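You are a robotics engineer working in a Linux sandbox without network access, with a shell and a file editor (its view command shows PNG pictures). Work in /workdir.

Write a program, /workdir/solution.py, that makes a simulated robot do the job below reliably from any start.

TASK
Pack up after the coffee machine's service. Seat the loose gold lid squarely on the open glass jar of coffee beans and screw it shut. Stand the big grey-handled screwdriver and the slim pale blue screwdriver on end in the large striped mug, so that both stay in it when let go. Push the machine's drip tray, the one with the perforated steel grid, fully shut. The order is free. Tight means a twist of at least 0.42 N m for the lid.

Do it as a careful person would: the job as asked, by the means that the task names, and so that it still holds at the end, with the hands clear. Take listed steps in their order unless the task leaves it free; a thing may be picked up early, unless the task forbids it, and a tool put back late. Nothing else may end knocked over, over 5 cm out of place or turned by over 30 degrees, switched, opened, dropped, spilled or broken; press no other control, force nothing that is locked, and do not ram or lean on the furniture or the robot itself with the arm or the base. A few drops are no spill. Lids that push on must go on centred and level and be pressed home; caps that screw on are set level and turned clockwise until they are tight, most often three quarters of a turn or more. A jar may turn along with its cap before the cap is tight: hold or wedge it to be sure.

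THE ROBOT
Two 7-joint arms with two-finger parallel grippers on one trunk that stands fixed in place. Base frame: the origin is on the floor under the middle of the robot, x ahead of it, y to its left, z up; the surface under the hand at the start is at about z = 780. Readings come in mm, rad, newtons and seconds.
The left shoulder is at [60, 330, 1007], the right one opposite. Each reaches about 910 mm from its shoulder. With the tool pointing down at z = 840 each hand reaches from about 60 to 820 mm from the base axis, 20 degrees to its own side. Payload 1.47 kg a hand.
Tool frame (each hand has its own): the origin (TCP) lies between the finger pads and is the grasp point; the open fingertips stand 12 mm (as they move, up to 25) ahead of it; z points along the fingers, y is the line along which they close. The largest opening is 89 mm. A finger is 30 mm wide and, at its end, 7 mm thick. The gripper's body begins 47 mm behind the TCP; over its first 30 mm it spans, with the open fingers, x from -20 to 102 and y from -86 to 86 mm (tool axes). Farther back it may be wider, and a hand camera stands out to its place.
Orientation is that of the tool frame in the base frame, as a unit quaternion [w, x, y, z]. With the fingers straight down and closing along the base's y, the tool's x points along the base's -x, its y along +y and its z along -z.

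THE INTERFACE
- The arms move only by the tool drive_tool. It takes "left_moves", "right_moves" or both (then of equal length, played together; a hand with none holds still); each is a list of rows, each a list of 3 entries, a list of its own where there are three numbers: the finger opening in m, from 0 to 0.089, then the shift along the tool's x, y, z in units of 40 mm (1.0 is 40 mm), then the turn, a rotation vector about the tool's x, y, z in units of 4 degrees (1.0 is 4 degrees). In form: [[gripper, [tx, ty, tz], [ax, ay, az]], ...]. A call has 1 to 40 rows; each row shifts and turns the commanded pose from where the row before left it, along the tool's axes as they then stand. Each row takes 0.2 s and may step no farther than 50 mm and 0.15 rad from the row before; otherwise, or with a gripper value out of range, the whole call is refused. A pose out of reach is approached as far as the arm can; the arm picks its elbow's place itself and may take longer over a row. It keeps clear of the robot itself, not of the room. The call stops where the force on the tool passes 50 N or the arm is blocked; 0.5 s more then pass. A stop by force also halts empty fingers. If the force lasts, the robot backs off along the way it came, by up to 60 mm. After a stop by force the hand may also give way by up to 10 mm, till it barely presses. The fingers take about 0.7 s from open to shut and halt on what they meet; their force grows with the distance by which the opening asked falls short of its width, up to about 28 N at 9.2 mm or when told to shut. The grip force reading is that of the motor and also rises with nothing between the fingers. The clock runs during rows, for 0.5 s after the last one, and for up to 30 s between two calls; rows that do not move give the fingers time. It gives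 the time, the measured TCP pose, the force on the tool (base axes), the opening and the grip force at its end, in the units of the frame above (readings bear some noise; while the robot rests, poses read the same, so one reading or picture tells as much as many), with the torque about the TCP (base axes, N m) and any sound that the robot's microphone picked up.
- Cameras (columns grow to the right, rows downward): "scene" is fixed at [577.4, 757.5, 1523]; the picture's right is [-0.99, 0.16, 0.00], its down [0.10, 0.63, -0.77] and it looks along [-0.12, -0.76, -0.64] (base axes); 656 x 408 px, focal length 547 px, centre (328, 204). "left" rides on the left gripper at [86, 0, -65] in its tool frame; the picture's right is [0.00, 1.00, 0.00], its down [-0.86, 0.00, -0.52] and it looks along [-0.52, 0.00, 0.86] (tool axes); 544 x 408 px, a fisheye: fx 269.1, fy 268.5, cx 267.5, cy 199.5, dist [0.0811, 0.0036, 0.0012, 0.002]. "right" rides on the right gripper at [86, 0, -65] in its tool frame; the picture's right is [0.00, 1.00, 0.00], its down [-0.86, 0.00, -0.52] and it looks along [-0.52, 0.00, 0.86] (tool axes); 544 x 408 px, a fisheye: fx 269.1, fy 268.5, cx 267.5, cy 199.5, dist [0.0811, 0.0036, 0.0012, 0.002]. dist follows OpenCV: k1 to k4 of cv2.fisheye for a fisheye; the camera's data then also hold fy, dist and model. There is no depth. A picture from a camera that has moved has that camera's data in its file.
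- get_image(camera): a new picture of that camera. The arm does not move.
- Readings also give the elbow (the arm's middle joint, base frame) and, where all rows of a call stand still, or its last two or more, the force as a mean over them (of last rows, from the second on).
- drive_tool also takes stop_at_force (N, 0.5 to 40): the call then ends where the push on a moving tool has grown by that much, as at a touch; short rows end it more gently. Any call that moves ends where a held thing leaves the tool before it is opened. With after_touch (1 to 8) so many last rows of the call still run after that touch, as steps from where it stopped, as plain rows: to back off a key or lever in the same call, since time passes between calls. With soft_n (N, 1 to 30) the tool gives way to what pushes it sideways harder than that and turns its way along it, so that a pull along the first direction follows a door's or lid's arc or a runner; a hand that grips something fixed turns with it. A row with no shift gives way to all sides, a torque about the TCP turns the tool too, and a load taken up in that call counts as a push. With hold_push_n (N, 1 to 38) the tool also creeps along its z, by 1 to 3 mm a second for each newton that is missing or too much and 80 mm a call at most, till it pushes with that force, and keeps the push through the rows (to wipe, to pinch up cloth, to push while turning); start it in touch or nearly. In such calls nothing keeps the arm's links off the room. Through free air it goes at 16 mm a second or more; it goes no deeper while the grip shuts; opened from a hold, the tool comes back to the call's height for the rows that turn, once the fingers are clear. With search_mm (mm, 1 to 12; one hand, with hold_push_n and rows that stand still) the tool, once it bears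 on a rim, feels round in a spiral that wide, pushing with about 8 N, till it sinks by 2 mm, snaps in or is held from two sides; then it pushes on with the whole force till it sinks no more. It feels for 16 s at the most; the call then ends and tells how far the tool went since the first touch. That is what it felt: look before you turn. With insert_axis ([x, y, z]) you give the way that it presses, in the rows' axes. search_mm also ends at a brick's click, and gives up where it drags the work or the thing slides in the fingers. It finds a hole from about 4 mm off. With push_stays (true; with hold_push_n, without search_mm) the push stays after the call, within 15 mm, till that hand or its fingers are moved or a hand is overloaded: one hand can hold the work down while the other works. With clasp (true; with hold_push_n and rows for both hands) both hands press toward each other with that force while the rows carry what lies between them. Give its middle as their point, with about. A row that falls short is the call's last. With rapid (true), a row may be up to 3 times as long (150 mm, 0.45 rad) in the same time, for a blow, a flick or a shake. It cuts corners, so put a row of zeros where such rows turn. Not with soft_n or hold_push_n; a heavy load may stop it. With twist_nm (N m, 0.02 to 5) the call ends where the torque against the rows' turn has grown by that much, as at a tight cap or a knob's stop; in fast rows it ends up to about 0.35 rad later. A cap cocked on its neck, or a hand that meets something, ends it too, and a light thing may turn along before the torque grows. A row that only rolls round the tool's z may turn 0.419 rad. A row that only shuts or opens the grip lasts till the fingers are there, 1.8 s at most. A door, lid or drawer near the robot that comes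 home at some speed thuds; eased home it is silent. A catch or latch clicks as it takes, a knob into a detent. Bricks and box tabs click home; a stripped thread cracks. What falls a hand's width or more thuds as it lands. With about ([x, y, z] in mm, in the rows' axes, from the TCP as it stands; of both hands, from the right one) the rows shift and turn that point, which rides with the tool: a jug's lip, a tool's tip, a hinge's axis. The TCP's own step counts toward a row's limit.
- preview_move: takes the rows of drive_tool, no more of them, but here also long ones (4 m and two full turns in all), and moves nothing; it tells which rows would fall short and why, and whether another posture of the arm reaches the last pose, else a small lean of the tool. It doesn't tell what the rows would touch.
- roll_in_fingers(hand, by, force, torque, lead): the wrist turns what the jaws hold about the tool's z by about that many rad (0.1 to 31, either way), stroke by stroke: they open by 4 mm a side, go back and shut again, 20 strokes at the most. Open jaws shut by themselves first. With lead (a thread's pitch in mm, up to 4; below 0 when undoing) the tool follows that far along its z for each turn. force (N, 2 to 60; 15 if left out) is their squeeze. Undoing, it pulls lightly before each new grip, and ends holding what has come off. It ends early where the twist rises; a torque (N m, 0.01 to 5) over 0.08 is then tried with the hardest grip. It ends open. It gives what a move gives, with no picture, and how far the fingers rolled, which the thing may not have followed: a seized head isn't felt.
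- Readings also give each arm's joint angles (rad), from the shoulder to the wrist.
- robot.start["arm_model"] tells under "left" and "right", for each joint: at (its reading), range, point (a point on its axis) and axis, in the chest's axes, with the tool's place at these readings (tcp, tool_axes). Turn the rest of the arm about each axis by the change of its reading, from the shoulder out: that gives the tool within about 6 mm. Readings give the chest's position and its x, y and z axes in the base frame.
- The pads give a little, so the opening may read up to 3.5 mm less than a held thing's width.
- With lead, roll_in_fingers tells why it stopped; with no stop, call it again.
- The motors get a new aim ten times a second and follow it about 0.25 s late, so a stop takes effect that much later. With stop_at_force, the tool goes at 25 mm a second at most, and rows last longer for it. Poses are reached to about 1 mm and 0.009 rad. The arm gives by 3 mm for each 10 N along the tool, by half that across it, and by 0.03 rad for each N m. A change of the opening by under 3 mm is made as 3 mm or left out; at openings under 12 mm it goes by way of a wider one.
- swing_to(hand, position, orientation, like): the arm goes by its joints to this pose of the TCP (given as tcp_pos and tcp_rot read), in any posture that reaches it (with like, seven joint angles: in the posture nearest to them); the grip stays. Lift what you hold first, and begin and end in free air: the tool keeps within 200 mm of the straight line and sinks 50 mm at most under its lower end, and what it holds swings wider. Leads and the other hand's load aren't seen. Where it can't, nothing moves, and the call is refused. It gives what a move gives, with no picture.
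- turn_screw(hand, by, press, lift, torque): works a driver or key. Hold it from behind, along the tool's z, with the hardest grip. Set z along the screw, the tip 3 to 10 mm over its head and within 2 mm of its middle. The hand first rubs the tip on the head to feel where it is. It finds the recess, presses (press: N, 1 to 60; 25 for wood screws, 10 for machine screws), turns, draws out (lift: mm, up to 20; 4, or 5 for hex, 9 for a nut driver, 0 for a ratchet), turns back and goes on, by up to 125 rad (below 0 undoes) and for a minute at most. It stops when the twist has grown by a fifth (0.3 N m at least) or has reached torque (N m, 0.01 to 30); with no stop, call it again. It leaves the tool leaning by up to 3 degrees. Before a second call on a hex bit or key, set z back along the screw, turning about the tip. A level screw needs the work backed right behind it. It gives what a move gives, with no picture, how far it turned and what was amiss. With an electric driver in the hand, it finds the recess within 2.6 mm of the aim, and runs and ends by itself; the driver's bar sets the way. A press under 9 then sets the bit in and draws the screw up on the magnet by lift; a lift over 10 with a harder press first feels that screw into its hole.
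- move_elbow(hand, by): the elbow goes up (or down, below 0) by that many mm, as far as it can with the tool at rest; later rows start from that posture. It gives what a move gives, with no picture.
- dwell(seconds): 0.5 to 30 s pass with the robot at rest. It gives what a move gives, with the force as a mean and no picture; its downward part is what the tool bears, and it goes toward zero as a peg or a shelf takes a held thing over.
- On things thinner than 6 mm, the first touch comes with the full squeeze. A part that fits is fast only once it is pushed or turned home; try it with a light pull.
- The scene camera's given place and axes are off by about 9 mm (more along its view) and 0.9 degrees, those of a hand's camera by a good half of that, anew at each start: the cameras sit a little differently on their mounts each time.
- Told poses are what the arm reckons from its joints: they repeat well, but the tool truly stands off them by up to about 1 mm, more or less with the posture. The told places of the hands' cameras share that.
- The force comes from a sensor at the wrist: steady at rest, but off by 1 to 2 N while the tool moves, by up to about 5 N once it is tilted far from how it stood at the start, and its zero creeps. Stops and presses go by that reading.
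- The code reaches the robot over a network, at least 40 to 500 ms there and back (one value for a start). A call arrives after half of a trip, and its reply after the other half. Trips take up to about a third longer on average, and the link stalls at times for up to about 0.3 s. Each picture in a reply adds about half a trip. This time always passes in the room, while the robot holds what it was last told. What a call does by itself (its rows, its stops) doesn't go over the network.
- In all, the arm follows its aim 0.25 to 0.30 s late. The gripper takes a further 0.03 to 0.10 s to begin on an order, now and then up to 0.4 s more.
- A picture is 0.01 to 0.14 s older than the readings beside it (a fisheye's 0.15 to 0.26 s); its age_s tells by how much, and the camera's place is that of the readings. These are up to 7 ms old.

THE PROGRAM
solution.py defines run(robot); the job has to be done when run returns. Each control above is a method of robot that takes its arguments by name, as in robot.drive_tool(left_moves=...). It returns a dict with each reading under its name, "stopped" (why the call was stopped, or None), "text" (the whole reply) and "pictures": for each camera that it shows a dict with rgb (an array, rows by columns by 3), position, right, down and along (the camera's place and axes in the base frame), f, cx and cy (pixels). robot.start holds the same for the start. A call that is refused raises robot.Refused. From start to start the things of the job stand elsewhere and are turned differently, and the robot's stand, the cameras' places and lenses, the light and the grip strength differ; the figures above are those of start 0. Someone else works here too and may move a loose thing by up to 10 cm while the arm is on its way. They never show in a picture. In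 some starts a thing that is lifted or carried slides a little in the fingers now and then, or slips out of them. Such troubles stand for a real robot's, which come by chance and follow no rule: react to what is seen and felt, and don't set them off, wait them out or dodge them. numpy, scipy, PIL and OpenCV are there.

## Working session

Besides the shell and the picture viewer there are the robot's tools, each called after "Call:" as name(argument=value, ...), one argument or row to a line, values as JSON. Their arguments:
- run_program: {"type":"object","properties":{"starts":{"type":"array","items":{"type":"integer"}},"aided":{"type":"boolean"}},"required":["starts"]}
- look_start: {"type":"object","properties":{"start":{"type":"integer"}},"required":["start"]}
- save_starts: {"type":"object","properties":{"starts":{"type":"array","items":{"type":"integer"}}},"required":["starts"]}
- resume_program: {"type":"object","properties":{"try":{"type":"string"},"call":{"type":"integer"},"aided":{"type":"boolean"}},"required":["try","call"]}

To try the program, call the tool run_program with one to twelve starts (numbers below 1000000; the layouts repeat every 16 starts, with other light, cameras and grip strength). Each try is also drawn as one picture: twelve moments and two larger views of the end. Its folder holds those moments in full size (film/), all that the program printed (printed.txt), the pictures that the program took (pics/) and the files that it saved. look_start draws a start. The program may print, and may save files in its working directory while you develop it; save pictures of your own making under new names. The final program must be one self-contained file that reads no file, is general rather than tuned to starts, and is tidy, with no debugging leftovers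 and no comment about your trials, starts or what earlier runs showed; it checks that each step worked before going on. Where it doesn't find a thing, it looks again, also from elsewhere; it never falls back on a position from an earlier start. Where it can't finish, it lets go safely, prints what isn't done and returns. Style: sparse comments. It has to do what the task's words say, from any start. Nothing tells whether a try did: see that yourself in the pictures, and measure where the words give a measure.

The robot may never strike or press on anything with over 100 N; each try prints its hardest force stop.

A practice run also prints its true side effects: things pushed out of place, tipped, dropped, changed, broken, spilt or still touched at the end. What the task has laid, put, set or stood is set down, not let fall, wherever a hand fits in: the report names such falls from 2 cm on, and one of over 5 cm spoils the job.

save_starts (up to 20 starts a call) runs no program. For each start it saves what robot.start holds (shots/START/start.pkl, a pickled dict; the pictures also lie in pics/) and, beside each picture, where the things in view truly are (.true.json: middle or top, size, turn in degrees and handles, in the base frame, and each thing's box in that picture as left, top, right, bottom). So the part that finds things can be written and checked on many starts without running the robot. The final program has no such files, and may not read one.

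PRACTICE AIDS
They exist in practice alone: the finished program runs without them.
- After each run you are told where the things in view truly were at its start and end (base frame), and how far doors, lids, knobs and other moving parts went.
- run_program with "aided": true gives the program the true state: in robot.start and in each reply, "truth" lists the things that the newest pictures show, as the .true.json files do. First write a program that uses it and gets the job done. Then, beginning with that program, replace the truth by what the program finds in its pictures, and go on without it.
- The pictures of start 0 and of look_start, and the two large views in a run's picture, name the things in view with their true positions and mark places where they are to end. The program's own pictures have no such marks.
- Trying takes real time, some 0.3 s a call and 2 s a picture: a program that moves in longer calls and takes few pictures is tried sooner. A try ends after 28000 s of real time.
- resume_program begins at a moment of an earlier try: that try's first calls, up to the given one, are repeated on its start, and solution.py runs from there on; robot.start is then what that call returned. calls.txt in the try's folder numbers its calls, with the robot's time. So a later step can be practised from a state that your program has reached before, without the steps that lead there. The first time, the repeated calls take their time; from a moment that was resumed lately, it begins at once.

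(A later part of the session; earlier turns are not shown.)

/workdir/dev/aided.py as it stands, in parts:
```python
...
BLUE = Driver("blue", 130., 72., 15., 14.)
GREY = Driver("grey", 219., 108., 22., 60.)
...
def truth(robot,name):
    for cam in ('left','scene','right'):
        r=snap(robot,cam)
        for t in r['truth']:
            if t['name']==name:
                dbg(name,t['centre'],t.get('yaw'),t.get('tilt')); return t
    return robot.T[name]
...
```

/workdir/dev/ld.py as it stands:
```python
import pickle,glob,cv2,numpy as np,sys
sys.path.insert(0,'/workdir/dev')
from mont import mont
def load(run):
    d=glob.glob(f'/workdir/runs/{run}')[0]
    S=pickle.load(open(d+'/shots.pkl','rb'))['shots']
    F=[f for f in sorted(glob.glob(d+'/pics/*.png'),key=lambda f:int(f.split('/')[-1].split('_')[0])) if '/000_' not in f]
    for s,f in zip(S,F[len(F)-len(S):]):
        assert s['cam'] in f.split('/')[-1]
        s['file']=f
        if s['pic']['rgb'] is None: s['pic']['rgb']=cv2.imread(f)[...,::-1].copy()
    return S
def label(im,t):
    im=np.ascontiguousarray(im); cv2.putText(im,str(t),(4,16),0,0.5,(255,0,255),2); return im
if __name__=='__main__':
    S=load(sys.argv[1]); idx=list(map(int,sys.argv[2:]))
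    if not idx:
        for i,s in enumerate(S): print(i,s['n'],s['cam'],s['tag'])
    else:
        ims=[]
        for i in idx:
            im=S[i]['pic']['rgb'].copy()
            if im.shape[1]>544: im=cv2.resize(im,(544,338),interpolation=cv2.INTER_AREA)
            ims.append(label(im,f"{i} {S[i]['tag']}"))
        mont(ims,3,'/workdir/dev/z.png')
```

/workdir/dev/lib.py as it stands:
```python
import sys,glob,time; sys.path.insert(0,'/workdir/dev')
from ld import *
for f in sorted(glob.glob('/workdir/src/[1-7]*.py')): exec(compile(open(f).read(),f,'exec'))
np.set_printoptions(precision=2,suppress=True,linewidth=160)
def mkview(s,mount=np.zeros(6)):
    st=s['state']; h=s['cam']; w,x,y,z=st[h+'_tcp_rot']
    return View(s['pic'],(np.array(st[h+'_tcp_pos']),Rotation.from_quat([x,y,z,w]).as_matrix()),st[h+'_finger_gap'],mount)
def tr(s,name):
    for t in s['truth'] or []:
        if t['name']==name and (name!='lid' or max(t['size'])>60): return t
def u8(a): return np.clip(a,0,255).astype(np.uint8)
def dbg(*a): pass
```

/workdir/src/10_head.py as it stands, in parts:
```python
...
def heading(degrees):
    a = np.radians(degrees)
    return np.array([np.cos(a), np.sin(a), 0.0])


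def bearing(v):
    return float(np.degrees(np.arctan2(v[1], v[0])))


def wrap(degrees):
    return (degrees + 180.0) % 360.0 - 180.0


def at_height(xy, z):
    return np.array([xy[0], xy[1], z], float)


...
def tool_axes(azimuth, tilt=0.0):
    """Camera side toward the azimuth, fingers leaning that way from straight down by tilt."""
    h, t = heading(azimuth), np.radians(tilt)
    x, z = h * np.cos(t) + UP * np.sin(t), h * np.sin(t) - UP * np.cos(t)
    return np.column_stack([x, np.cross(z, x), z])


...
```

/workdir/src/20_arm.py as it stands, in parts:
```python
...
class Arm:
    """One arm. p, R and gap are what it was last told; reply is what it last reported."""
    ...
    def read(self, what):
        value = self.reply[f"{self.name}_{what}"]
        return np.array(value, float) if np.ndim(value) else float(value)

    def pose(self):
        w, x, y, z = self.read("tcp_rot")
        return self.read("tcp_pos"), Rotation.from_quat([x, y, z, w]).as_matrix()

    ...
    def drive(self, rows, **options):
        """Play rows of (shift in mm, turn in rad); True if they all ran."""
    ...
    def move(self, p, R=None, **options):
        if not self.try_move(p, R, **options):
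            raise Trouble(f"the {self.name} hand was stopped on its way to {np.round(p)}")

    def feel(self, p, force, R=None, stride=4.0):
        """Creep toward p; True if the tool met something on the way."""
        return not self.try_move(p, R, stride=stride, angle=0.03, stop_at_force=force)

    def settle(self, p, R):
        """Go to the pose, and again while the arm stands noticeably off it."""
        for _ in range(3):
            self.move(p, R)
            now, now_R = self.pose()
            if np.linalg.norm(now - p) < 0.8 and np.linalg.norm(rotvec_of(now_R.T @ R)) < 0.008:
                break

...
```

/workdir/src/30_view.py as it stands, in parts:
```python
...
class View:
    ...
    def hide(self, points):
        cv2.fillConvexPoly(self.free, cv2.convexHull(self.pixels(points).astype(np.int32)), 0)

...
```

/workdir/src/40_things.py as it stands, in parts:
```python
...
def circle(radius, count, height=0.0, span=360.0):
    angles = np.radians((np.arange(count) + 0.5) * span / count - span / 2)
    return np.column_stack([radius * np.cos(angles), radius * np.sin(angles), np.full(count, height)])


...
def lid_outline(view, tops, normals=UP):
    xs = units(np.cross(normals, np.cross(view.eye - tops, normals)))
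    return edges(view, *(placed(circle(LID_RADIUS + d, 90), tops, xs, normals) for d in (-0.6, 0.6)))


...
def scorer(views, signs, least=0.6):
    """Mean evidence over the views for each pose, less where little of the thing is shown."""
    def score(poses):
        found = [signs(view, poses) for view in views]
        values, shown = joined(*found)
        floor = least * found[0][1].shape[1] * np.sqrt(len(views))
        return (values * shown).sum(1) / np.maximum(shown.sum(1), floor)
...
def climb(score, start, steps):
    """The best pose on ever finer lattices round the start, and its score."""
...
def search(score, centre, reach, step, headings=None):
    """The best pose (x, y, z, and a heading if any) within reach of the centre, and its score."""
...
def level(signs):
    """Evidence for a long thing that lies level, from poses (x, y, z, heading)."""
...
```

```bash
cd /workdir && cat > dev/t.py <<'E'
from lib import *
M=pickle.load(open('/workdir/dev/mounts.pkl','rb'))
def second(score,c,reach,step,truth,excl,h=None):
    def sc(p): return score(p)-9*(np.hypot(p[:,0]-truth[0],p[:,1]-truth[1])<excl)
    return search(sc,c,reach,step,h)
def held(view,poses):
    p,R=view.hand; a=np.radians(poses[:,3])
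    return lid_outline(view,poses[:,:3]@R.T+p,np.column_stack([np.sin(a),0*a,-np.cos(a)])@R.T)
for run in M:
    S=load(run); L=[s for s in S if s['cam']=='left' and s['tag'].startswith('lid')]
    lid=np.array(tr(L[1],'lid')['centre']); out=[run[4:]]
    for s in L[1:3]:
        v=mkview(s,M[run]); sc=scorer([v],lid_signs); c=at_height(lid,795); p,a=search(sc,c+[20,-30,0],130,6); b=second(sc,c,130,6,c,25)[1]
        p,e=climb(scorer([v],lid_outline),p,[2,2,0]); out+=['|',round(a,2),round(b,2),(p-c)[:2].round(1),round(e,2)]
    for s in (L[4],L[5]):
        v=mkview(s,M[run]); p,e=climb(scorer([v],held),np.array([0,0,5.5,0]),[2,0.7,1.5,2]); t=tr(s,'lid')
        out+=['| H',p.round(1),round(e,2),(v.hand[1].T@(np.array(t['centre'])-v.hand[0])).round(0) if t else None]
    s=L[5]; jar=np.array(tr(s,'bean jar')['centre']); c=at_height(jar,883.5)
    for s in L[5:7]:
        v=mkview(s,M[run]); v.hide(np.vstack([circle(37,24,5),circle(37,24,21)])@v.hand[1].T+v.hand[0]); sc=scorer([v],jar_signs); p,a=search(sc,c+[20,-30,0],130,3); b=second(sc,c,130,3,c,25)[1]
        p,e=climb(scorer([v],jar_outline),p,[1,1,0]); p3,e3=climb(scorer([v],jar_outline),p,[1,1,1]); out+=['| J',round(a,2),round(b,2),(p-c)[:2].round(1),round(e,2),round(p3[2],1)]
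    print(*out)
E
cd dev; python3 t.py | sed 's/  */ /g'
```

```text
start0 | 1.0 0.28 [ 0.3 -0.7] 0.67 | 0.94 0.3 [ 0.2 -0.6] 0.73 | H [-0.6 0.1 5.5 1.2] 0.72 [ 1. -0. 12.] | H [-0.4 0.8 5. 1. ] 0.75 [ 0. 0. 12.] | J 0.82 0.25 [0.8 0.2] 0.77 884.0 | J 0.67 0.23 [0.1 0.8] 0.69 883.4
start1 | 0.85 0.33 [-1. 1.2] 0.57 | 0.76 0.38 [-0.5 1.6] 0.68 | H [-0.6 1.9 4.9 0.8] 0.72 [-1. 0. 12.] | H [0.6 0.9 5.3 0.8] 0.74 [-0. 0. 12.] | J 0.8 0.25 [0.3 1.2] 0.75 884.9 | J 0.7 0.2 [-0.5 2. ] 0.68 886.7
start2 | 1.0 0.29 [-0.9 -0.7] 0.59 | 1.0 0.28 [-0.8 -0.6] 0.7 | H [-0.2 0.2 5.9 2.6] 0.68 [ 0. 0. 12.] | H [ 0.2 -0.9 4.9 1.2] 0.73 [ 0. -1. 13.] | J 0.86 0.25 [-0.8 -0.1] 0.74 885.4 | J 0.71 0.2 [-2.1 1.1] 0.7 886.2
start3 | 1.0 0.29 [-0.8 0.2] 0.65 | 1.0 0.28 [-0.8 0.2] 0.74 | H [0.1 1.1 5. 0.7] 0.73 [ 0. -0. 12.] | H [ 0.8 -0.6 4.6 0. ] 0.67 [ 0. -0. 12.] | J 0.9 0.26 [0.1 0.5] 0.75 884.7 | J 0.8 0.2 [-1.1 0.8] 0.65 884.3
start5 | 1.0 0.41 [-1.1 -0.4] 0.73 | 0.98 0.32 [-1.7 -1.4] 0.74 | H [ 1. 1.4 4.8 -0.4] 0.8 [ 1. -0. 12.] | H [-0.4 -0.7 6.2 0.6] 0.79 [-0. 0. 12.] | J 0.91 0.26 [-0.8 -1.1] 0.88 883.6 | J 0.76 0.22 [-1.2 -0.4] 0.76 883.7
start6 | 1.0 0.28 [-0.1 -1.3] 0.57 | 1.0 0.32 [ 0.1 -0.3] 0.69 | H [ 1.4 0.2 4.6 -0.2] 0.7 [-1. -1. 14.] | H [0.8 1. 4.4 1.2] 0.71 [-0. 1. 13.] | J 0.83 0.28 [-0.1 0.4] 0.76 885.3 | J 0.68 0.23 [-0.1 0.7] 0.67 884.3
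start10 | 1.0 0.3 [-0.3 0.6] 0.6 | 1.0 0.3 [0.1 1.5] 0.68 | H [-4.2 0.8 7.8 1.9] 0.65 [-1. 1. 12.] | H [-1.8 0.3 6.8 0.9] 0.69 [-2. -2. 13.] | J 0.88 0.26 [0.3 1.2] 0.79 883.5 | J 0.76 0.2 [-0. 2.2] 0.72 883.7
start12 | 1.0 0.35 [-2.3 -0.4] 0.63 | 1.0 0.29 [-1.9 -0.6] 0.73 | H [-0.1 1.4 6. 1. ] 0.7 [-0. -0. 13.] | H [1.4 0.1 5.1 0.8] 0.8 [ 1. 1. 13.] | J 0.88 0.29 [-0.2 -0.6] 0.79 884.9 | J 0.69 0.21 [-0.9 0.4] 0.72 886.3
start13 | 1.0 0.29 [ 0. -1.1] 0.7 | 0.97 0.31 [-0. -0.8] 0.76 | H [-0. -0.7 6. 1.2] 0.74 [ 0. -0. 13.] | H [0.3 1.2 5.3 0.8] 0.8 [ 1. -0. 12.] | J 0.94 0.27 [ 1.3 -0.9] 0.83 884.4 | J 0.65 0.18 [1.2 0.2] 0.71 883.3
start14 | 1.0 0.36 [-1.1 0.6] 0.73 | 0.99 0.3 [-0.9 0.7] 0.74 | H [-1.2 1.5 5.9 1.2] 0.74 [-1. 0. 13.] | H [ 0.8 -0.4 4.9 0.6] 0.8 [-1. -1. 13.] | J 0.86 0.26 [-0.1 1.5] 0.78 884.9 | J 0.73 0.15 [-0.3 2.1] 0.74 884.9
start15 | 0.97 0.33 [-1.3 0.4] 0.72 | 0.95 0.34 [-0.7 0.9] 0.74 | H [-1. 2.3 6.7 0.6] 0.76 [ 0. 0. 13.] | H [ 0.1 -0.7 5.9 0.2] 0.86 [ 0. -0. 14.] | J 0.84 0.27 [-0.8 -0.1] 0.8 884.3 | J 0.61 0.2 [-0.9 0.6] 0.71 884.3
start4 | 1.0 0.29 [-0.8 0.5] 0.7 | 0.99 0.27 [-0.9 0.9] 0.73 | H [-1.6 2. 5. -0.4] 0.72 [-0. 0. 12.] | H [0.4 0. 5. 0.4] 0.88 [-1. -0. 13.] | J 0.84 0.27 [0.1 0.9] 0.81 884.0 | J 0.72 0.18 [-0.2 1.8] 0.75 885.5
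start7 | 0.91 0.38 [-1.6 -0.6] 0.65 | 0.84 0.31 [-1.2 0.4] 0.74 | H [-1.2 0.3 6.4 2.2] 0.69 [ 1. -0. 12.] | H [ 0.6 -0.7 4.2 0.4] 0.76 [ 0. 0. 12.] | J 0.88 0.34 [-0. -0.1] 0.78 884.7 | J 0.72 0.18 [-0.9 0.7] 0.74 885.8
start8 | 0.94 0.35 [-0.7 -0.3] 0.69 | 0.88 0.32 [-0.4 0.4] 0.71 | H [-0.6 0.4 5.3 0.6] 0.79 [-0. -0. 13.] | H [ 0.2 -0.1 3.6 -0.8] 0.8 [ 0. -0. 12.] | J 0.77 0.29 [ 0.2 -1.4] 0.81 883.9 | J 0.55 0.2 [-0.4 -5.1] 0.49 880.8
start9 | 1.0 0.3 [ 0.8 -1.6] 0.72 | 1.0 0.28 [ 0.9 -1.2] 0.75 | H [ 1. -0.3 5.2 0. ] 0.75 [ 0. 1. 12.] | H [-0. 0.7 4.2 -0.6] 0.89 [ 1. -0. 13.] | J 0.89 0.25 [ 1.6 -1.5] 0.83 884.2 | J 0.68 0.19 [ 1.8 -0.3] 0.73 884.0
```

```bash
cd /workdir && grep -n -B3 -A3 'OFF 5' runs/011_start9/log.txt | cut -c1-120; cat > dev/exp6.py <<'E'
def run(robot):
    import pickle
    if 'arm_model' not in robot.start:
        d=pickle.load(open('/workdir/shots/9/start.pkl','rb')); robot.start=dict(robot.start,arm_model=d['arm_model'])
    left=Arm(robot,'left'); left.gap=0; R=tool_axes(105); z=(np.zeros(3),np.zeros(3))
    def truth(n):
        for t in robot.get_image(camera='left')['truth']:
            if t['name']==n and max(t['size'])>60: return t
    for off,push in (((3,0),4),((0,3),4),((-3,0),4),((-2,-2),6),((1.5,1.5),2)):
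        jar=np.array(truth('bean jar')['centre']); lid=np.array(truth('lid')['centre']); d=(lid-left.pose()[0])*[1,1,0]
        left.settle(at_height(jar-d+off[0]*R[:,0]+off[1]*R[:,1],926),R)
        left.feel(at_height(left.p,900),3,stride=2); t=truth('lid'); z0=left.p[2]; t0=left.reply['time_s']
        left.drive([z]*3,hold_push_n=push,search_mm=4)
        txt=[l for l in left.reply['text'].split('\n') if not l.startswith(('time_s','left_','right_','chest','left joints'))]
        t2=truth('lid'); j2=truth('bean jar')
        print(off,push,'z',z0,left.pose()[0][2],'dt',round(left.reply['time_s']-t0,1),'lid',t['centre'],t['tilt'],t2['centre'],t2['tilt'],'jar',jar,j2['centre'],j2['tilt'],'F',left.read('ft_force'),txt)
        left.p,left.R=left.pose(); left.move(at_height(left.p,935))
E
cat src/10_head.py src/20_arm.py dev/exp6.py src/90_debug.py > solution.py; grep -n '' runs/011_start9/calls.txt | sed -n 38,50p
```

```text
57-   @ moved espresso cup [630.0, 450.0, 808.0] -> [710.0, 500.0, 808.0] -90.0 0
58-   # lid [406.0, 329.0, 942.0] 25.0 1
59-37 62.2 lid/settle/move l [405.4, 333.0, 926.4] F [0.1, 0.1, 0.1] T [-0.01, 0.01, 0.0] gap 70.4 26.7 q [0.1, -0.4, -0
60:   # OFF 5
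61-38 pic 15 left lid/truth/snap
62-   @ held lid [1.1, -0.1, 12.4] at [405.0, 334.0, 914.0] 25.0 1
63-   @ moved espresso cup [710.0, 500.0, 808.0] -> [630.0, 450.0, 808.0] -160.0 0
38:38 62.3 s get_image
39:39 64.6 s drive_tool
40:40 64.8 s get_image
41:41 65.1 s get_image
42:42 66.5 s drive_tool
43:43 67.8 s drive_tool
44:44 68.0 s get_image
45:45 70.3 s drive_tool
46:46 70.6 s get_image
47:47 70.8 s get_image
48:48 72.3 s drive_tool
49:49 73.6 s drive_tool
50:50 75.0 s drive_tool
```

Call:
resume_program(
  try="011_start9",
  call=37,
  aided=true,
)

```text
start 9: the program ran to its end; ended at 136 s after 48 calls; force stops 0; side effects: bean jar/cap is still touched; picture: runs/012_start9/film.png
truly, at the start (base frame, mm): bean jar middle [407.0, 328.0, 839.0], turned -5.0 degrees; grey screwdriver middle [799.0, 170.0, 791.0], turned -178.0 degrees; striped mug middle [586.0, -9.0, 825.0], turned -149.0 degrees; blue screwdriver middle [688.0, 144.0, 787.0], turned -172.0 degrees; drip tray middle [553.0, -213.0, 805.0], slid to 115.0 (shut 0.0, open 230.0); cup size dial middle [568.0, -125.0, 1056.0], turned to 0.0 degrees (shut 0.0, open 120.0); power key middle [566.0, -178.0, 1053.0], slid to -0.0 (shut 0.0, open 2.0); coffee key middle [565.0, -206.0, 1053.0], slid to -0.0 (shut 0.0, open 2.0); aroma dial middle [568.0, -285.0, 1053.0], turned to 0.0 degrees (shut 0.0, open 120.0); lid middle [380.0, 170.0, 787.0], turned 180.0 degrees; coffee spout middle [542.0, -206.0, 927.0], slid to 0.0 (shut 0.0, open 12.0); rail bracket middle [641.0, -268.0, 1057.0], slid to 0.0 (shut 0.0, open 8.0); torch switch middle [663.0, 285.0, 816.0], slid to -0.0 (shut 0.0, open 6.0); pocket torch middle [672.0, 289.0, 797.0], turned 20.0 degrees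; drip grid middle [460.0, -199.0, 813.0], turned 180.0 degrees; espresso cup middle [630.0, 450.0, 808.0], turned -160.0 degrees
truly, at the end (base frame, mm): bean jar middle [406.0, 328.0, 839.0], turned -6.0 degrees; grey screwdriver middle [799.0, 170.0, 791.0], turned -178.0 degrees; striped mug middle [586.0, -9.0, 825.0], turned -149.0 degrees; blue screwdriver middle [688.0, 144.0, 787.0], turned -172.0 degrees; drip tray middle [668.0, -213.0, 805.0], slid to -0.0 (shut 0.0, open 230.0); lid middle [407.0, 327.0, 923.0], turned 26.0 degrees; cup size dial middle [568.0, -125.0, 1056.0], turned to 0.0 degrees (shut 0.0, open 120.0); coffee spout middle [542.0, -206.0, 926.0], slid to 0.1 (shut 0.0, open 12.0); torch switch middle [663.0, 285.0, 816.0], slid to -0.0 (shut 0.0, open 6.0); espresso cup middle [630.0, 450.0, 808.0], turned -160.0 degrees; pocket torch middle [672.0, 289.0, 797.0], turned 20.0 degrees; teaspoon middle [580.0, 570.0, 787.0], turned -128.0 degrees; rail bracket middle [641.0, -268.0, 1057.0], slid to 0.0 (shut 0.0, open 8.0); drip grid middle [575.0, -199.0, 813.0], turned 180.0 degrees; espresso cup middle [710.0, 500.0, 808.0], turned -90.0 degrees; flat brush middle [659.0, 73.0, 784.0], turned -170.0 degrees
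truly, parts that move: drip tray slides from 0 (shut) to 230 (open) mm: 115 at the start, -0 to 115 on the way, -0 at the end; cup size dial turns from 0 (shut) to 120 (open) degrees: 0 at the start, 0 to 0 on the way, 0 at the end; power key slides from 0 (shut) to 2 (open) mm: -0 at the start, -0 to -0 on the way, -0 at the end; coffee key slides from 0 (shut) to 2 (open) mm: -0 at the start, -0 to -0 on the way, -0 at the end; aroma dial turns from 0 (shut) to 120 (open) degrees: 0 at the start, 0 to 0 on the way, 0 at the end; coffee spout slides from 0 (shut) to 12 (open) mm: 0 at the start, 0 to 0.1 on the way, 0.1 at the end; rail bracket slides from 0 (shut) to 8 (open) mm: 0 at the start, 0 to 0 on the way, 0 at the end; torch switch slides from 0 (shut) to 6 (open) mm: -0 at the start, -0 to -0 on the way, -0 at the end
(3, 0) 4 z 918.4 909.7 dt 6.2 lid [406.0, 331.0, 906.0] 1 [406.0, 329.0, 897.0] 1 jar [407. 328. 839.] [406.0, 328.0, 839.0] 1 F [ 0.1 -0.2  0.2] ['the left tool went since the first touch: [-0.7, -2.4, -8.6]', 'stopped in row 3 (left hand): it sank and bears again, or is held from two sides; the commanded pose is now the measured one']
(0, 3) 4 z 917.8 909.3 dt 5.7 lid [408.0, 327.0, 906.0] 0 [407.0, 327.0, 897.0] 0 jar [405. 327. 839.] [406.0, 327.0, 839.0] 0 F [ 0.1 -0.2  0.1] ['the left tool went since the first touch: [-2.7, -0.3, -8.3]', 'stopped in row 3 (left hand): it sank and bears again, or is held from two sides; the commanded pose is now the measured one']
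(-3, 0) 4 z 918.0 913.0 dt 17.7 lid [408.0, 325.0, 906.0] 0 [410.0, 324.0, 901.0] 8 jar [406. 327. 839.] [409.0, 326.0, 839.0] 0 F [ 1.1 -0.1  4.2] ['the left tool went since the first touch: [2.4, 0.6, -4.6]']
(-2, -2) 6 z 920.0 909.4 dt 3.7 lid [408.0, 323.0, 908.0] 6 [407.0, 324.0, 898.0] 1 jar [409. 325. 839.] [407.0, 325.0, 840.0] 1 F [0.3 0.4 0.9] ['the left tool went since the first touch: [-1.7, 1.3, -9.3]', 'stopped in row 3 (left hand): it sank and bears again, or is held from two sides; the commanded pose is now the measured one']
(1.5, 1.5) 2 z 918.2 909.7 dt 7.1 lid [408.0, 329.0, 906.0] 1 [407.0, 328.0, 898.0] 1 jar [406. 327. 839.] [406.0, 328.0, 840.0] 1 F [-1.   0.5  1.1] ['the left tool went since the first touch: [-0.8, -1.0, -8.4]', 'stopped in row 3 (left hand): it sank and bears again, or is held from two sides; the commanded pose is now the measured one']
cpu 0.4
```

```bash
cd /workdir && cat > dev/t.py <<'E'
from lib import *
M=pickle.load(open('/workdir/dev/mounts.pkl','rb'))
def second(score,c,reach,step,truth,excl,h=None):
    def sc(p): return score(p)-9*((np.hypot(p[:,0]-truth[0],p[:,1]-truth[1])<excl)&(np.abs(wrap(p[:,3]-truth[3]))<25))
    return search(sc,c,reach,step,h)
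H=np.arange(0,360,6.)
for run in M:
    S=load(run); sp=[s for s in S if 'spot' in s['tag']]
    if len(sp)<4: continue
    out=[run[4:]]; t0=time.process_time()
    for d,ss,z in ((BLUE,sp[:2],787.3),(GREY,sp[2:],790.5)):
        for s in ss:
            t=tr(s,d.name); u=-heading(t['yaw']); c=np.r_[at_height(t['centre'],z)-u*d.length/2,bearing(u)]
            v=mkview(s,M[run]); sc=scorer([v],level(partial(driver_signs,d)))
            p,a=search(sc,c[:3]+[11,-9,0],120,6,H); b=second(sc,c,120,6,c,25,H)[1]
            p2,e=climb(scorer([v],level(partial(driver_outline,d))),p,[2,1.5,0,1.5]); 
            f=lambda p:np.r_[(p-c)[:2],wrap(p[3]-c[3])].round(1)
            out+=['|',round(a,2),round(b,2),f(p),f(p2),round(e,2)]
    print(*out,round(time.process_time()-t0))
E
cd dev; python3 t.py | sed 's/  */ /g'
```

```text
start0 | 0.82 0.68 [3.9 0.5 0.1] [ 0.4 -0.6 0.4] 0.59 | 0.86 0.68 [-5.8 -4.8 1.9] [-1.3 -1.6 0.2] 0.71 | 0.87 0.78 [-2.4 0.6 -0.8] [-1.5 -0.8 0.4] 0.47 | 0.89 0.83 [-5.3 -5.2 1. ] [-6.5 -2.2 -0.5] 0.62 7
start1 | 0.86 0.71 [-5.5 -1.8 1. ] [0.2 0.1 0.6] 0.53 | 0.9 0.72 [-7. -1.7 0.1] [0.2 0.1 0.4] 0.71 | 0.87 0.77 [-4.2 -2.3 0.6] [-2.7 0. 0.5] 0.44 | 0.87 0.76 [-4.6 -3. 1. ] [-7.2 -0.4 -0.5] 0.57 6
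start2 | 0.85 0.76 [-3.9 -3.6 2.3] [-2. -0.4 0.8] 0.56 | 0.9 0.68 [-6.6 -0.8 -0.3] [-2.6 -1.3 1.1] 0.71 | 0.89 0.77 [-1. -3. 1.] [-6.2 0.2 -0.5] 0.45 | 0.87 0.8 [-2.6 -4.8 1.5] [-8. -0.9 -0.4] 0.57 6
start3 | 0.83 0.72 [-6.4 -2.7 1. ] [ 0.2 -0.1 0.6] 0.56 | 0.86 0.69 [-5.6 -2.6 0.6] [-1.9 -0.5 0.5] 0.72 | 0.85 0.76 [-7. -1.6 0.5] [-3. -0.2 0.5] 0.46 | 0.85 0.77 [-7.1 -3.9 1. ] [-7.2 -1.5 -0.3] 0.61 6
start5 | 0.85 0.68 [-0.9 -1. 0.5] [-3.6 -0.8 0.5] 0.62 | 0.86 0.68 [-2.7 2.3 -1.3] [-1.6 -0.6 0.8] 0.72 | 0.9 0.79 [-5.4 -1.2 0.1] [-6. -0.4 0.6] 0.49 | 0.86 0.85 [ 94.4 5.1 -177.3] [ 94.2 7.3 -173.5] 0.5 6
start10 | 0.89 0.68 [-4.6 -0.2 1.9] [0.5 2.1 1.3] 0.58 | 0.89 0.68 [-5.3 0.9 0.6] [0.7 1.8 1.1] 0.69 | 0.9 0.76 [-3. 1.3 1. ] [-2.7 2.4 1.2] 0.45 | 0.77 0.79 [ 99.9 9.9 -175.5] [ 103.6 8.2 -175.6] 0.47 6
start14 | 0.84 0.78 [-4.5 -0.9 1. ] [-0.1 1.4 0.4] 0.61 | 0.86 0.8 [-6.2 -4. 1.9] [-2.1 -0.2 0.6] 0.71 | 0.85 0.78 [-6.1 -2.6 1. ] [-2. 1. 0.5] 0.49 | 0.83 0.84 [ 93.3 7.2 -176. ] [ 91.5 3.6 -177.5] 0.53 6
start15 | 0.86 0.68 [-7.7 -1.7 0.6] [-1.1 -0.1 0.6] 0.61 | 0.87 0.71 [-7.4 -3.5 1.5] [-1.9 -1. 0.5] 0.72 | 0.86 0.76 [-7. -2.3 0.6] [-3.7 -0.3 0.9] 0.5 | 0.79 0.77 [ 93.7 0.5 179.3] [ 91.1 2.9 -177.1] 0.54 6
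start7 | 0.86 0.68 [-3.6 -2.3 0.6] [-2.8 -1.7 0.5] 0.59 | 0.89 0.68 [-4.1 -2.5 0.1] [ 0.3 -1.2 0.4] 0.73 | 0.91 0.78 [-3.7 -1.6 0.1] [-3.2 -0.2 0.3] 0.47 | 0.89 0.81 [-1. -5.2 1.4] [-8. -2.1 -0.4] 0.6 7
start9 | 0.83 0.8 [-3.7 -4.6 1.4] [ 1.6 -1.7 0.6] 0.63 | 0.88 0.88 [106.6 33.7 -6.7] [105.4 36.9 -8.4] 0.57 | 0.85 0.7 [-4.2 -4.4 1. ] [-1.2 -1.7 1. ] 0.5 | 0.85 0.74 [-2.8 -5.5 1.4] [-5.2 -2.7 -0.4] 0.63 7
```

```bash
cd /workdir && ls -la . src dev && cat src/10_head.py src/20_arm.py src/25_hand.py
```

```text
.:
total 48
drwxr-xr-x  8 agent agent  4096 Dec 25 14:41 .
drwxr-xr-x 22 root  root   4096 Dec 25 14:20 ..
drwxr-xr-x  2 agent agent  4096 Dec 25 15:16 dev
drwxr-xr-x  2 agent agent  4096 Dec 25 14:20 pics
drwxr-xr-x 25 agent agent  4096 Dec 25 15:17 runs
drwxr-xr-x 18 agent agent  4096 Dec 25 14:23 shots
-rw-r--r--  1 agent agent 12738 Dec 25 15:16 solution.py
drwxr-xr-x  2 agent agent  4096 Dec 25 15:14 src
drwxr-xr-x  3 agent agent  4096 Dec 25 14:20 start0

dev:
total 21324
drwxr-xr-x 2 agent agent    4096 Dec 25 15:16 .
drwxr-xr-x 8 agent agent    4096 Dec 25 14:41 ..
-rw-r--r-- 1 agent agent    5928 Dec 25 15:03 aided.py
-rw-r--r-- 1 agent agent    4813 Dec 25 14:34 base.py
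-rw-r--r-- 1 agent agent     377 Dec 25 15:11 calib_all.py
-rw-r--r-- 1 agent agent     674 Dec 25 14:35 cam.py
-rw-r--r-- 1 agent agent     766 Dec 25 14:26 exp1.py
-rw-r--r-- 1 agent agent    1527 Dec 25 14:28 exp2.py
-rw-r--r-- 1 agent agent     586 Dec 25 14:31 exp3.py
-rw-r--r-- 1 agent agent     899 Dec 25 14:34 exp4.py
-rw-r--r-- 1 agent agent     594 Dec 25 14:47 exp5.py
-rw-r--r-- 1 agent agent    1292 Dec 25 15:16 exp6.py
-rw-r--r-- 1 agent agent    2120 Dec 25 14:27 kin.py
-rw-r--r-- 1 agent agent    1080 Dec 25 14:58 ld.py
-rw-r--r-- 1 agent agent     632 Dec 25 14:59 lib.py
-rw-r--r-- 1 agent agent 2904537 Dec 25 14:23 m_left0.png
-rw-r--r-- 1 agent agent 2975747 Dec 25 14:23 m_left1.png
-rw-r--r-- 1 agent agent 2974699 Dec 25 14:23 m_right0.png
-rw-r--r-- 1 agent agent 2872966 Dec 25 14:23 m_right1.png
-rw-r--r-- 1 agent agent 3962074 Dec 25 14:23 m_scene0.png
-rw-r--r-- 1 agent agent 4071722 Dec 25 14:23 m_scene1.png
-rw-r--r-- 1 agent agent     912 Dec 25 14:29 mont.py
-rw-r--r-- 1 agent agent    1526 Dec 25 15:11 mounts.pkl
-rw-r--r-- 1 agent agent     758 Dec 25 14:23 summ.py
-rw-r--r-- 1 agent agent    1054 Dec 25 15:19 t.py
-rw-r--r-- 1 agent agent 1270853 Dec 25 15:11 z.png
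-rw-r--r-- 1 agent agent  692939 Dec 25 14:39 z2.png

src:
total 48
drwxr-xr-x 2 agent agent 4096 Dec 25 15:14 .
drwxr-xr-x 8 agent agent 4096 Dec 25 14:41 ..
-rw-r--r-- 1 agent agent 1577 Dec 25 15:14 10_head.py
-rw-r--r-- 1 agent agent 6728 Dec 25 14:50 20_arm.py
-rw-r--r-- 1 agent agent 1092 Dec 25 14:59 25_hand.py
-rw-r--r-- 1 agent agent 5960 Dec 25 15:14 30_view.py
-rw-r--r-- 1 agent agent 8509 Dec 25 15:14 40_things.py
-rw-r--r-- 1 agent agent 3141 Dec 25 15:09 90_debug.py
"""Pack up after the coffee machine's service: shut the tray, close the jar, mug the drivers.

Lengths are in mm and, unless said otherwise, in the base frame.
"""
from collections import namedtuple
from functools import partial
from itertools import combinations

import cv2
import numpy as np
from scipy.optimize import least_squares, minimize
from scipy.spatial.transform import Rotation

UP = np.array([0.0, 0.0, 1.0])
OPEN = 89.0


class Trouble(Exception):
    """A step did not work out."""


def unit(v):
    v = np.asarray(v, float)
    return v / np.linalg.norm(v)


def turn(rotvec):
    return cv2.Rodrigues(np.asarray(rotvec, float))[0]


def rotvec_of(R):
    return Rotation.from_matrix(R).as_rotvec()


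def heading(degrees):
    a = np.radians(degrees)
    return np.array([np.cos(a), np.sin(a), 0.0])


def bearing(v):
    return float(np.degrees(np.arctan2(v[1], v[0])))


def wrap(degrees):
    return (degrees + 180.0) % 360.0 - 180.0


def at_height(xy, z):
    return np.array([xy[0], xy[1], z], float)


def apart(a, b):
    return float(np.hypot(a[0] - b[0], a[1] - b[1]))


def tool_axes(azimuth, tilt=0.0):
    """Camera side toward the azimuth, fingers leaning that way from straight down by tilt."""
    h, t = heading(azimuth), np.radians(tilt)
    x, z = h * np.cos(t) + UP * np.sin(t), h * np.sin(t) - UP * np.cos(t)
    return np.column_stack([x, np.cross(z, x), z])


def tip_reach(gap):
    """How far the fingertips stand ahead of the TCP; they swing on 55 mm links."""
    return np.sqrt(55.0 ** 2 - (35.5 - (OPEN - gap) / 2) ** 2) - 30.0


# ---------------------------------------------------------------- arms

class Chain:
    """Kinematics of one arm, from the model in robot.start."""

    def __init__(self, start, name):
        model = start["arm_model"][name]
        chest, axes = np.array(start["chest position"]), np.array(start["chest axes"]).T
        self.rest = np.array(model["at"])
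        self.low, self.high = np.array(model["range"]).T
        self.points = np.array(model["point"]) @ axes.T + chest
        self.axes = np.array([unit(axes @ a) for a in model["axis"]])
        self.tcp = axes @ model["tcp"] + chest
        self.tool = Rotation.from_matrix(axes @ np.array(model["tool_axes"]).T).as_matrix()

    def forward(self, q):
        R, t, points, axes = np.eye(3), np.zeros(3), [], []
        for point, axis, angle in zip(self.points, self.axes, q - self.rest):
            points.append(R @ point + t)
            axes.append(R @ axis)
            step = turn(axis * angle)
            R, t = R @ step, t + R @ (point - step @ point)
        return R @ self.tcp + t, R @ self.tool, np.array(points), np.array(axes)

    def solve(self, p, R, q):
        """Joints near q that reach the pose, the last one unbounded; None if out of reach."""
        q = np.array(q, float)
        for _ in range(25):
            now, now_R, points, axes = self.forward(q)
            miss = np.r_[(p - now) / 300, cv2.Rodrigues(R @ now_R.T)[0].ravel()]
            if np.linalg.norm(miss) < 3e-3:
                return q
            J = np.vstack([np.cross(axes, now - points).T / 300, axes.T])
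            step = J.T @ np.linalg.solve(J @ J.T + 1e-3 * np.eye(6), miss)
            q += step * min(1.0, 0.3 / np.abs(step).max())
            q[:6] = np.clip(q[:6], self.low[:6] + 0.06, self.high[:6] - 0.06)
        return None


class Path:
    """A straight move: the fingers swing the short way while the tool rolls about them."""

    def __init__(self, p0, R0, p1, R1):
        self.p0, self.R0, self.shift = p0, R0, p1 - p0
        axis = np.cross(R0[:, 2], R1[:, 2])
        sine = np.linalg.norm(axis)
        self.swing = axis / max(sine, 1e-9) * np.arctan2(sine, R0[:, 2] @ R1[:, 2])
        self.roll = rotvec_of((turn(self.swing) @ R0).T @ R1)[2]

    def at(self, u):
        return self.p0 + self.shift * u, turn(self.swing * u) @ self.R0 @ turn([0, 0, self.roll * u])

    def steps(self, stride, angle):
        turning = np.hypot(np.linalg.norm(self.swing), self.roll)
        return max(np.linalg.norm(self.shift) / stride, turning / angle)


class Arm:
    """One arm. p, R and gap are what it was last told; reply is what it last reported."""

    def __init__(self, robot, name):
        self.robot, self.name = robot, name
        self.chain = Chain(robot.start, name)
        self.reply = robot.start
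        self.p, self.R = self.pose()
        self.gap = min(OPEN, self.read("finger_gap"))

    def read(self, what):
        value = self.reply[f"{self.name}_{what}"]
        return np.array(value, float) if np.ndim(value) else float(value)

    def pose(self):
        w, x, y, z = self.read("tcp_rot")
        return self.read("tcp_pos"), Rotation.from_quat([x, y, z, w]).as_matrix()

    def route(self, p0, R0, p1, R1, q):
        """The path that keeps the wrist's roll in range, and the joints along it (or None)."""
        path = Path(p0, R0, p1, R1)
        for _ in range(2):
            joints = [q]
            count = int(path.steps(60.0, 0.35)) + 1
            for k in range(count):
                joints.append(self.chain.solve(*path.at((k + 1) / count), joints[-1]))
                if joints[-1] is None:
                    return path, None
            if abs(joints[-1][6]) < self.chain.high[6] - 0.03 or abs(path.roll) < 0.1:
                return path, joints
            path.roll -= 2 * np.pi * np.sign(path.roll)
        return path, None

    def rehearse(self, poses):
        """The joints on the way through these poses from where the arm is, or None."""
        p0, R0, trail = self.p, self.R, [self.read("joint angles")]
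        for p, R in poses:
            joints = self.route(p0, R0, p, R, trail[-1])[1]
            if joints is None:
                return None
            p0, R0, trail = p, R, trail + joints[1:]
        return trail

    def drive(self, rows, **options):
        """Play rows of (shift in mm, turn in rad); True if they all ran."""
        moves = [[self.gap / 1000, [float(v) / 40 for v in shift], [float(np.degrees(v)) / 4 for v in spin]]
                 for shift, spin in rows]
        self.reply = self.robot.drive_tool(**{self.name + "_moves": moves}, **options)
        p, R = self.pose()
        if self.reply["stopped"] or "out of reach" in self.reply["text"]:
            self.p, self.R = p, R
            return False
        for shift, spin in rows:
            self.p, self.R = self.p + self.R @ shift, self.R @ turn(spin)
        if np.linalg.norm(self.read("ft_force")) < 4.0:
            self.p, self.R = (self.p + p) / 2, self.R @ turn(rotvec_of(self.R.T @ R) / 2)
        return True

    def try_move(self, p, R=None, stride=40.0, angle=0.13, **options):
        p, R = np.asarray(p, float), self.R if R is None else R
        path, joints = self.route(self.p, self.R, p, R, self.read("joint angles"))
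        if joints is None:
            raise Trouble(f"the {self.name} hand cannot reach {np.round(p)}")
        count = int(np.ceil(path.steps(stride, angle) + 1.0))
        shares = np.minimum(1.0, 0.5 * np.minimum(np.arange(count) + 1, count - np.arange(count)))
        poses = [path.at(u) for u in np.r_[0, np.cumsum(shares)] / shares.sum()]
        rows = [(A.T @ (b - a), rotvec_of(A.T @ B)) for (a, A), (b, B) in zip(poses, poses[1:])]
        rows.append((np.zeros(3), np.zeros(3)))
        return all(self.drive(rows[k:k + 40], **options) for k in range(0, len(rows), 40))

    def move(self, p, R=None, **options):
        if not self.try_move(p, R, **options):
            raise Trouble(f"the {self.name} hand was stopped on its way to {np.round(p)}")

    def feel(self, p, force, R=None, stride=4.0):
        """Creep toward p; True if the tool met something on the way."""
        return not self.try_move(p, R, stride=stride, angle=0.03, stop_at_force=force)

    def settle(self, p, R):
        """Go to the pose, and again while the arm stands noticeably off it."""
        for _ in range(3):
            self.move(p, R)
            now, now_R = self.pose()
            if np.linalg.norm(now - p) < 0.8 and np.linalg.norm(rotvec_of(now_R.T @ R)) < 0.008:
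                break

    def grip(self, gap):
        self.gap = float(gap)
        self.drive([(np.zeros(3), np.zeros(3))] * 2)
        return self.read("finger_gap")


# ---------------------------------------------------------------- the gripper's shape

def hand_boxes(gap):
    """The gripper as boxes in the tool frame, each a pair of opposite corners."""
    half, tip = gap / 2, tip_reach(gap)
    knuckle = 0.37 * gap + 53
    finger = [((-15, half, tip - 16), (15, half + 8, tip)),
              ((-15, half, tip - 42), (15, half + 17, tip - 16)),
              ((-16, half + 4, tip - 58), (16, half + 26, tip - 36)),
              ((-16, min(half + 10, 30), -76), (16, knuckle, tip - 52))]
    body = [((-26, -52, -75), (26, 52, -47)),
            ((-38, -52, -150), (38, 52, -75)),
            ((-58, -25, -122), (-35, 25, -80)),
            ((-42, -42, -215), (42, 42, -150)),
            ((30, -10, -120), (75, 10, -85)),
            ((70, -16, -100), (105, 16, -58))]
    finger = np.array(finger, float)
    return np.concatenate([finger, finger * [1, -1, 1], body])


def box_points(box, spacing):
    sides = [np.linspace(a, b, int(abs(b - a) / spacing) + 2) for a, b in zip(*box)]
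    return np.stack(np.meshgrid(*sides), -1).reshape(-1, 3)
```

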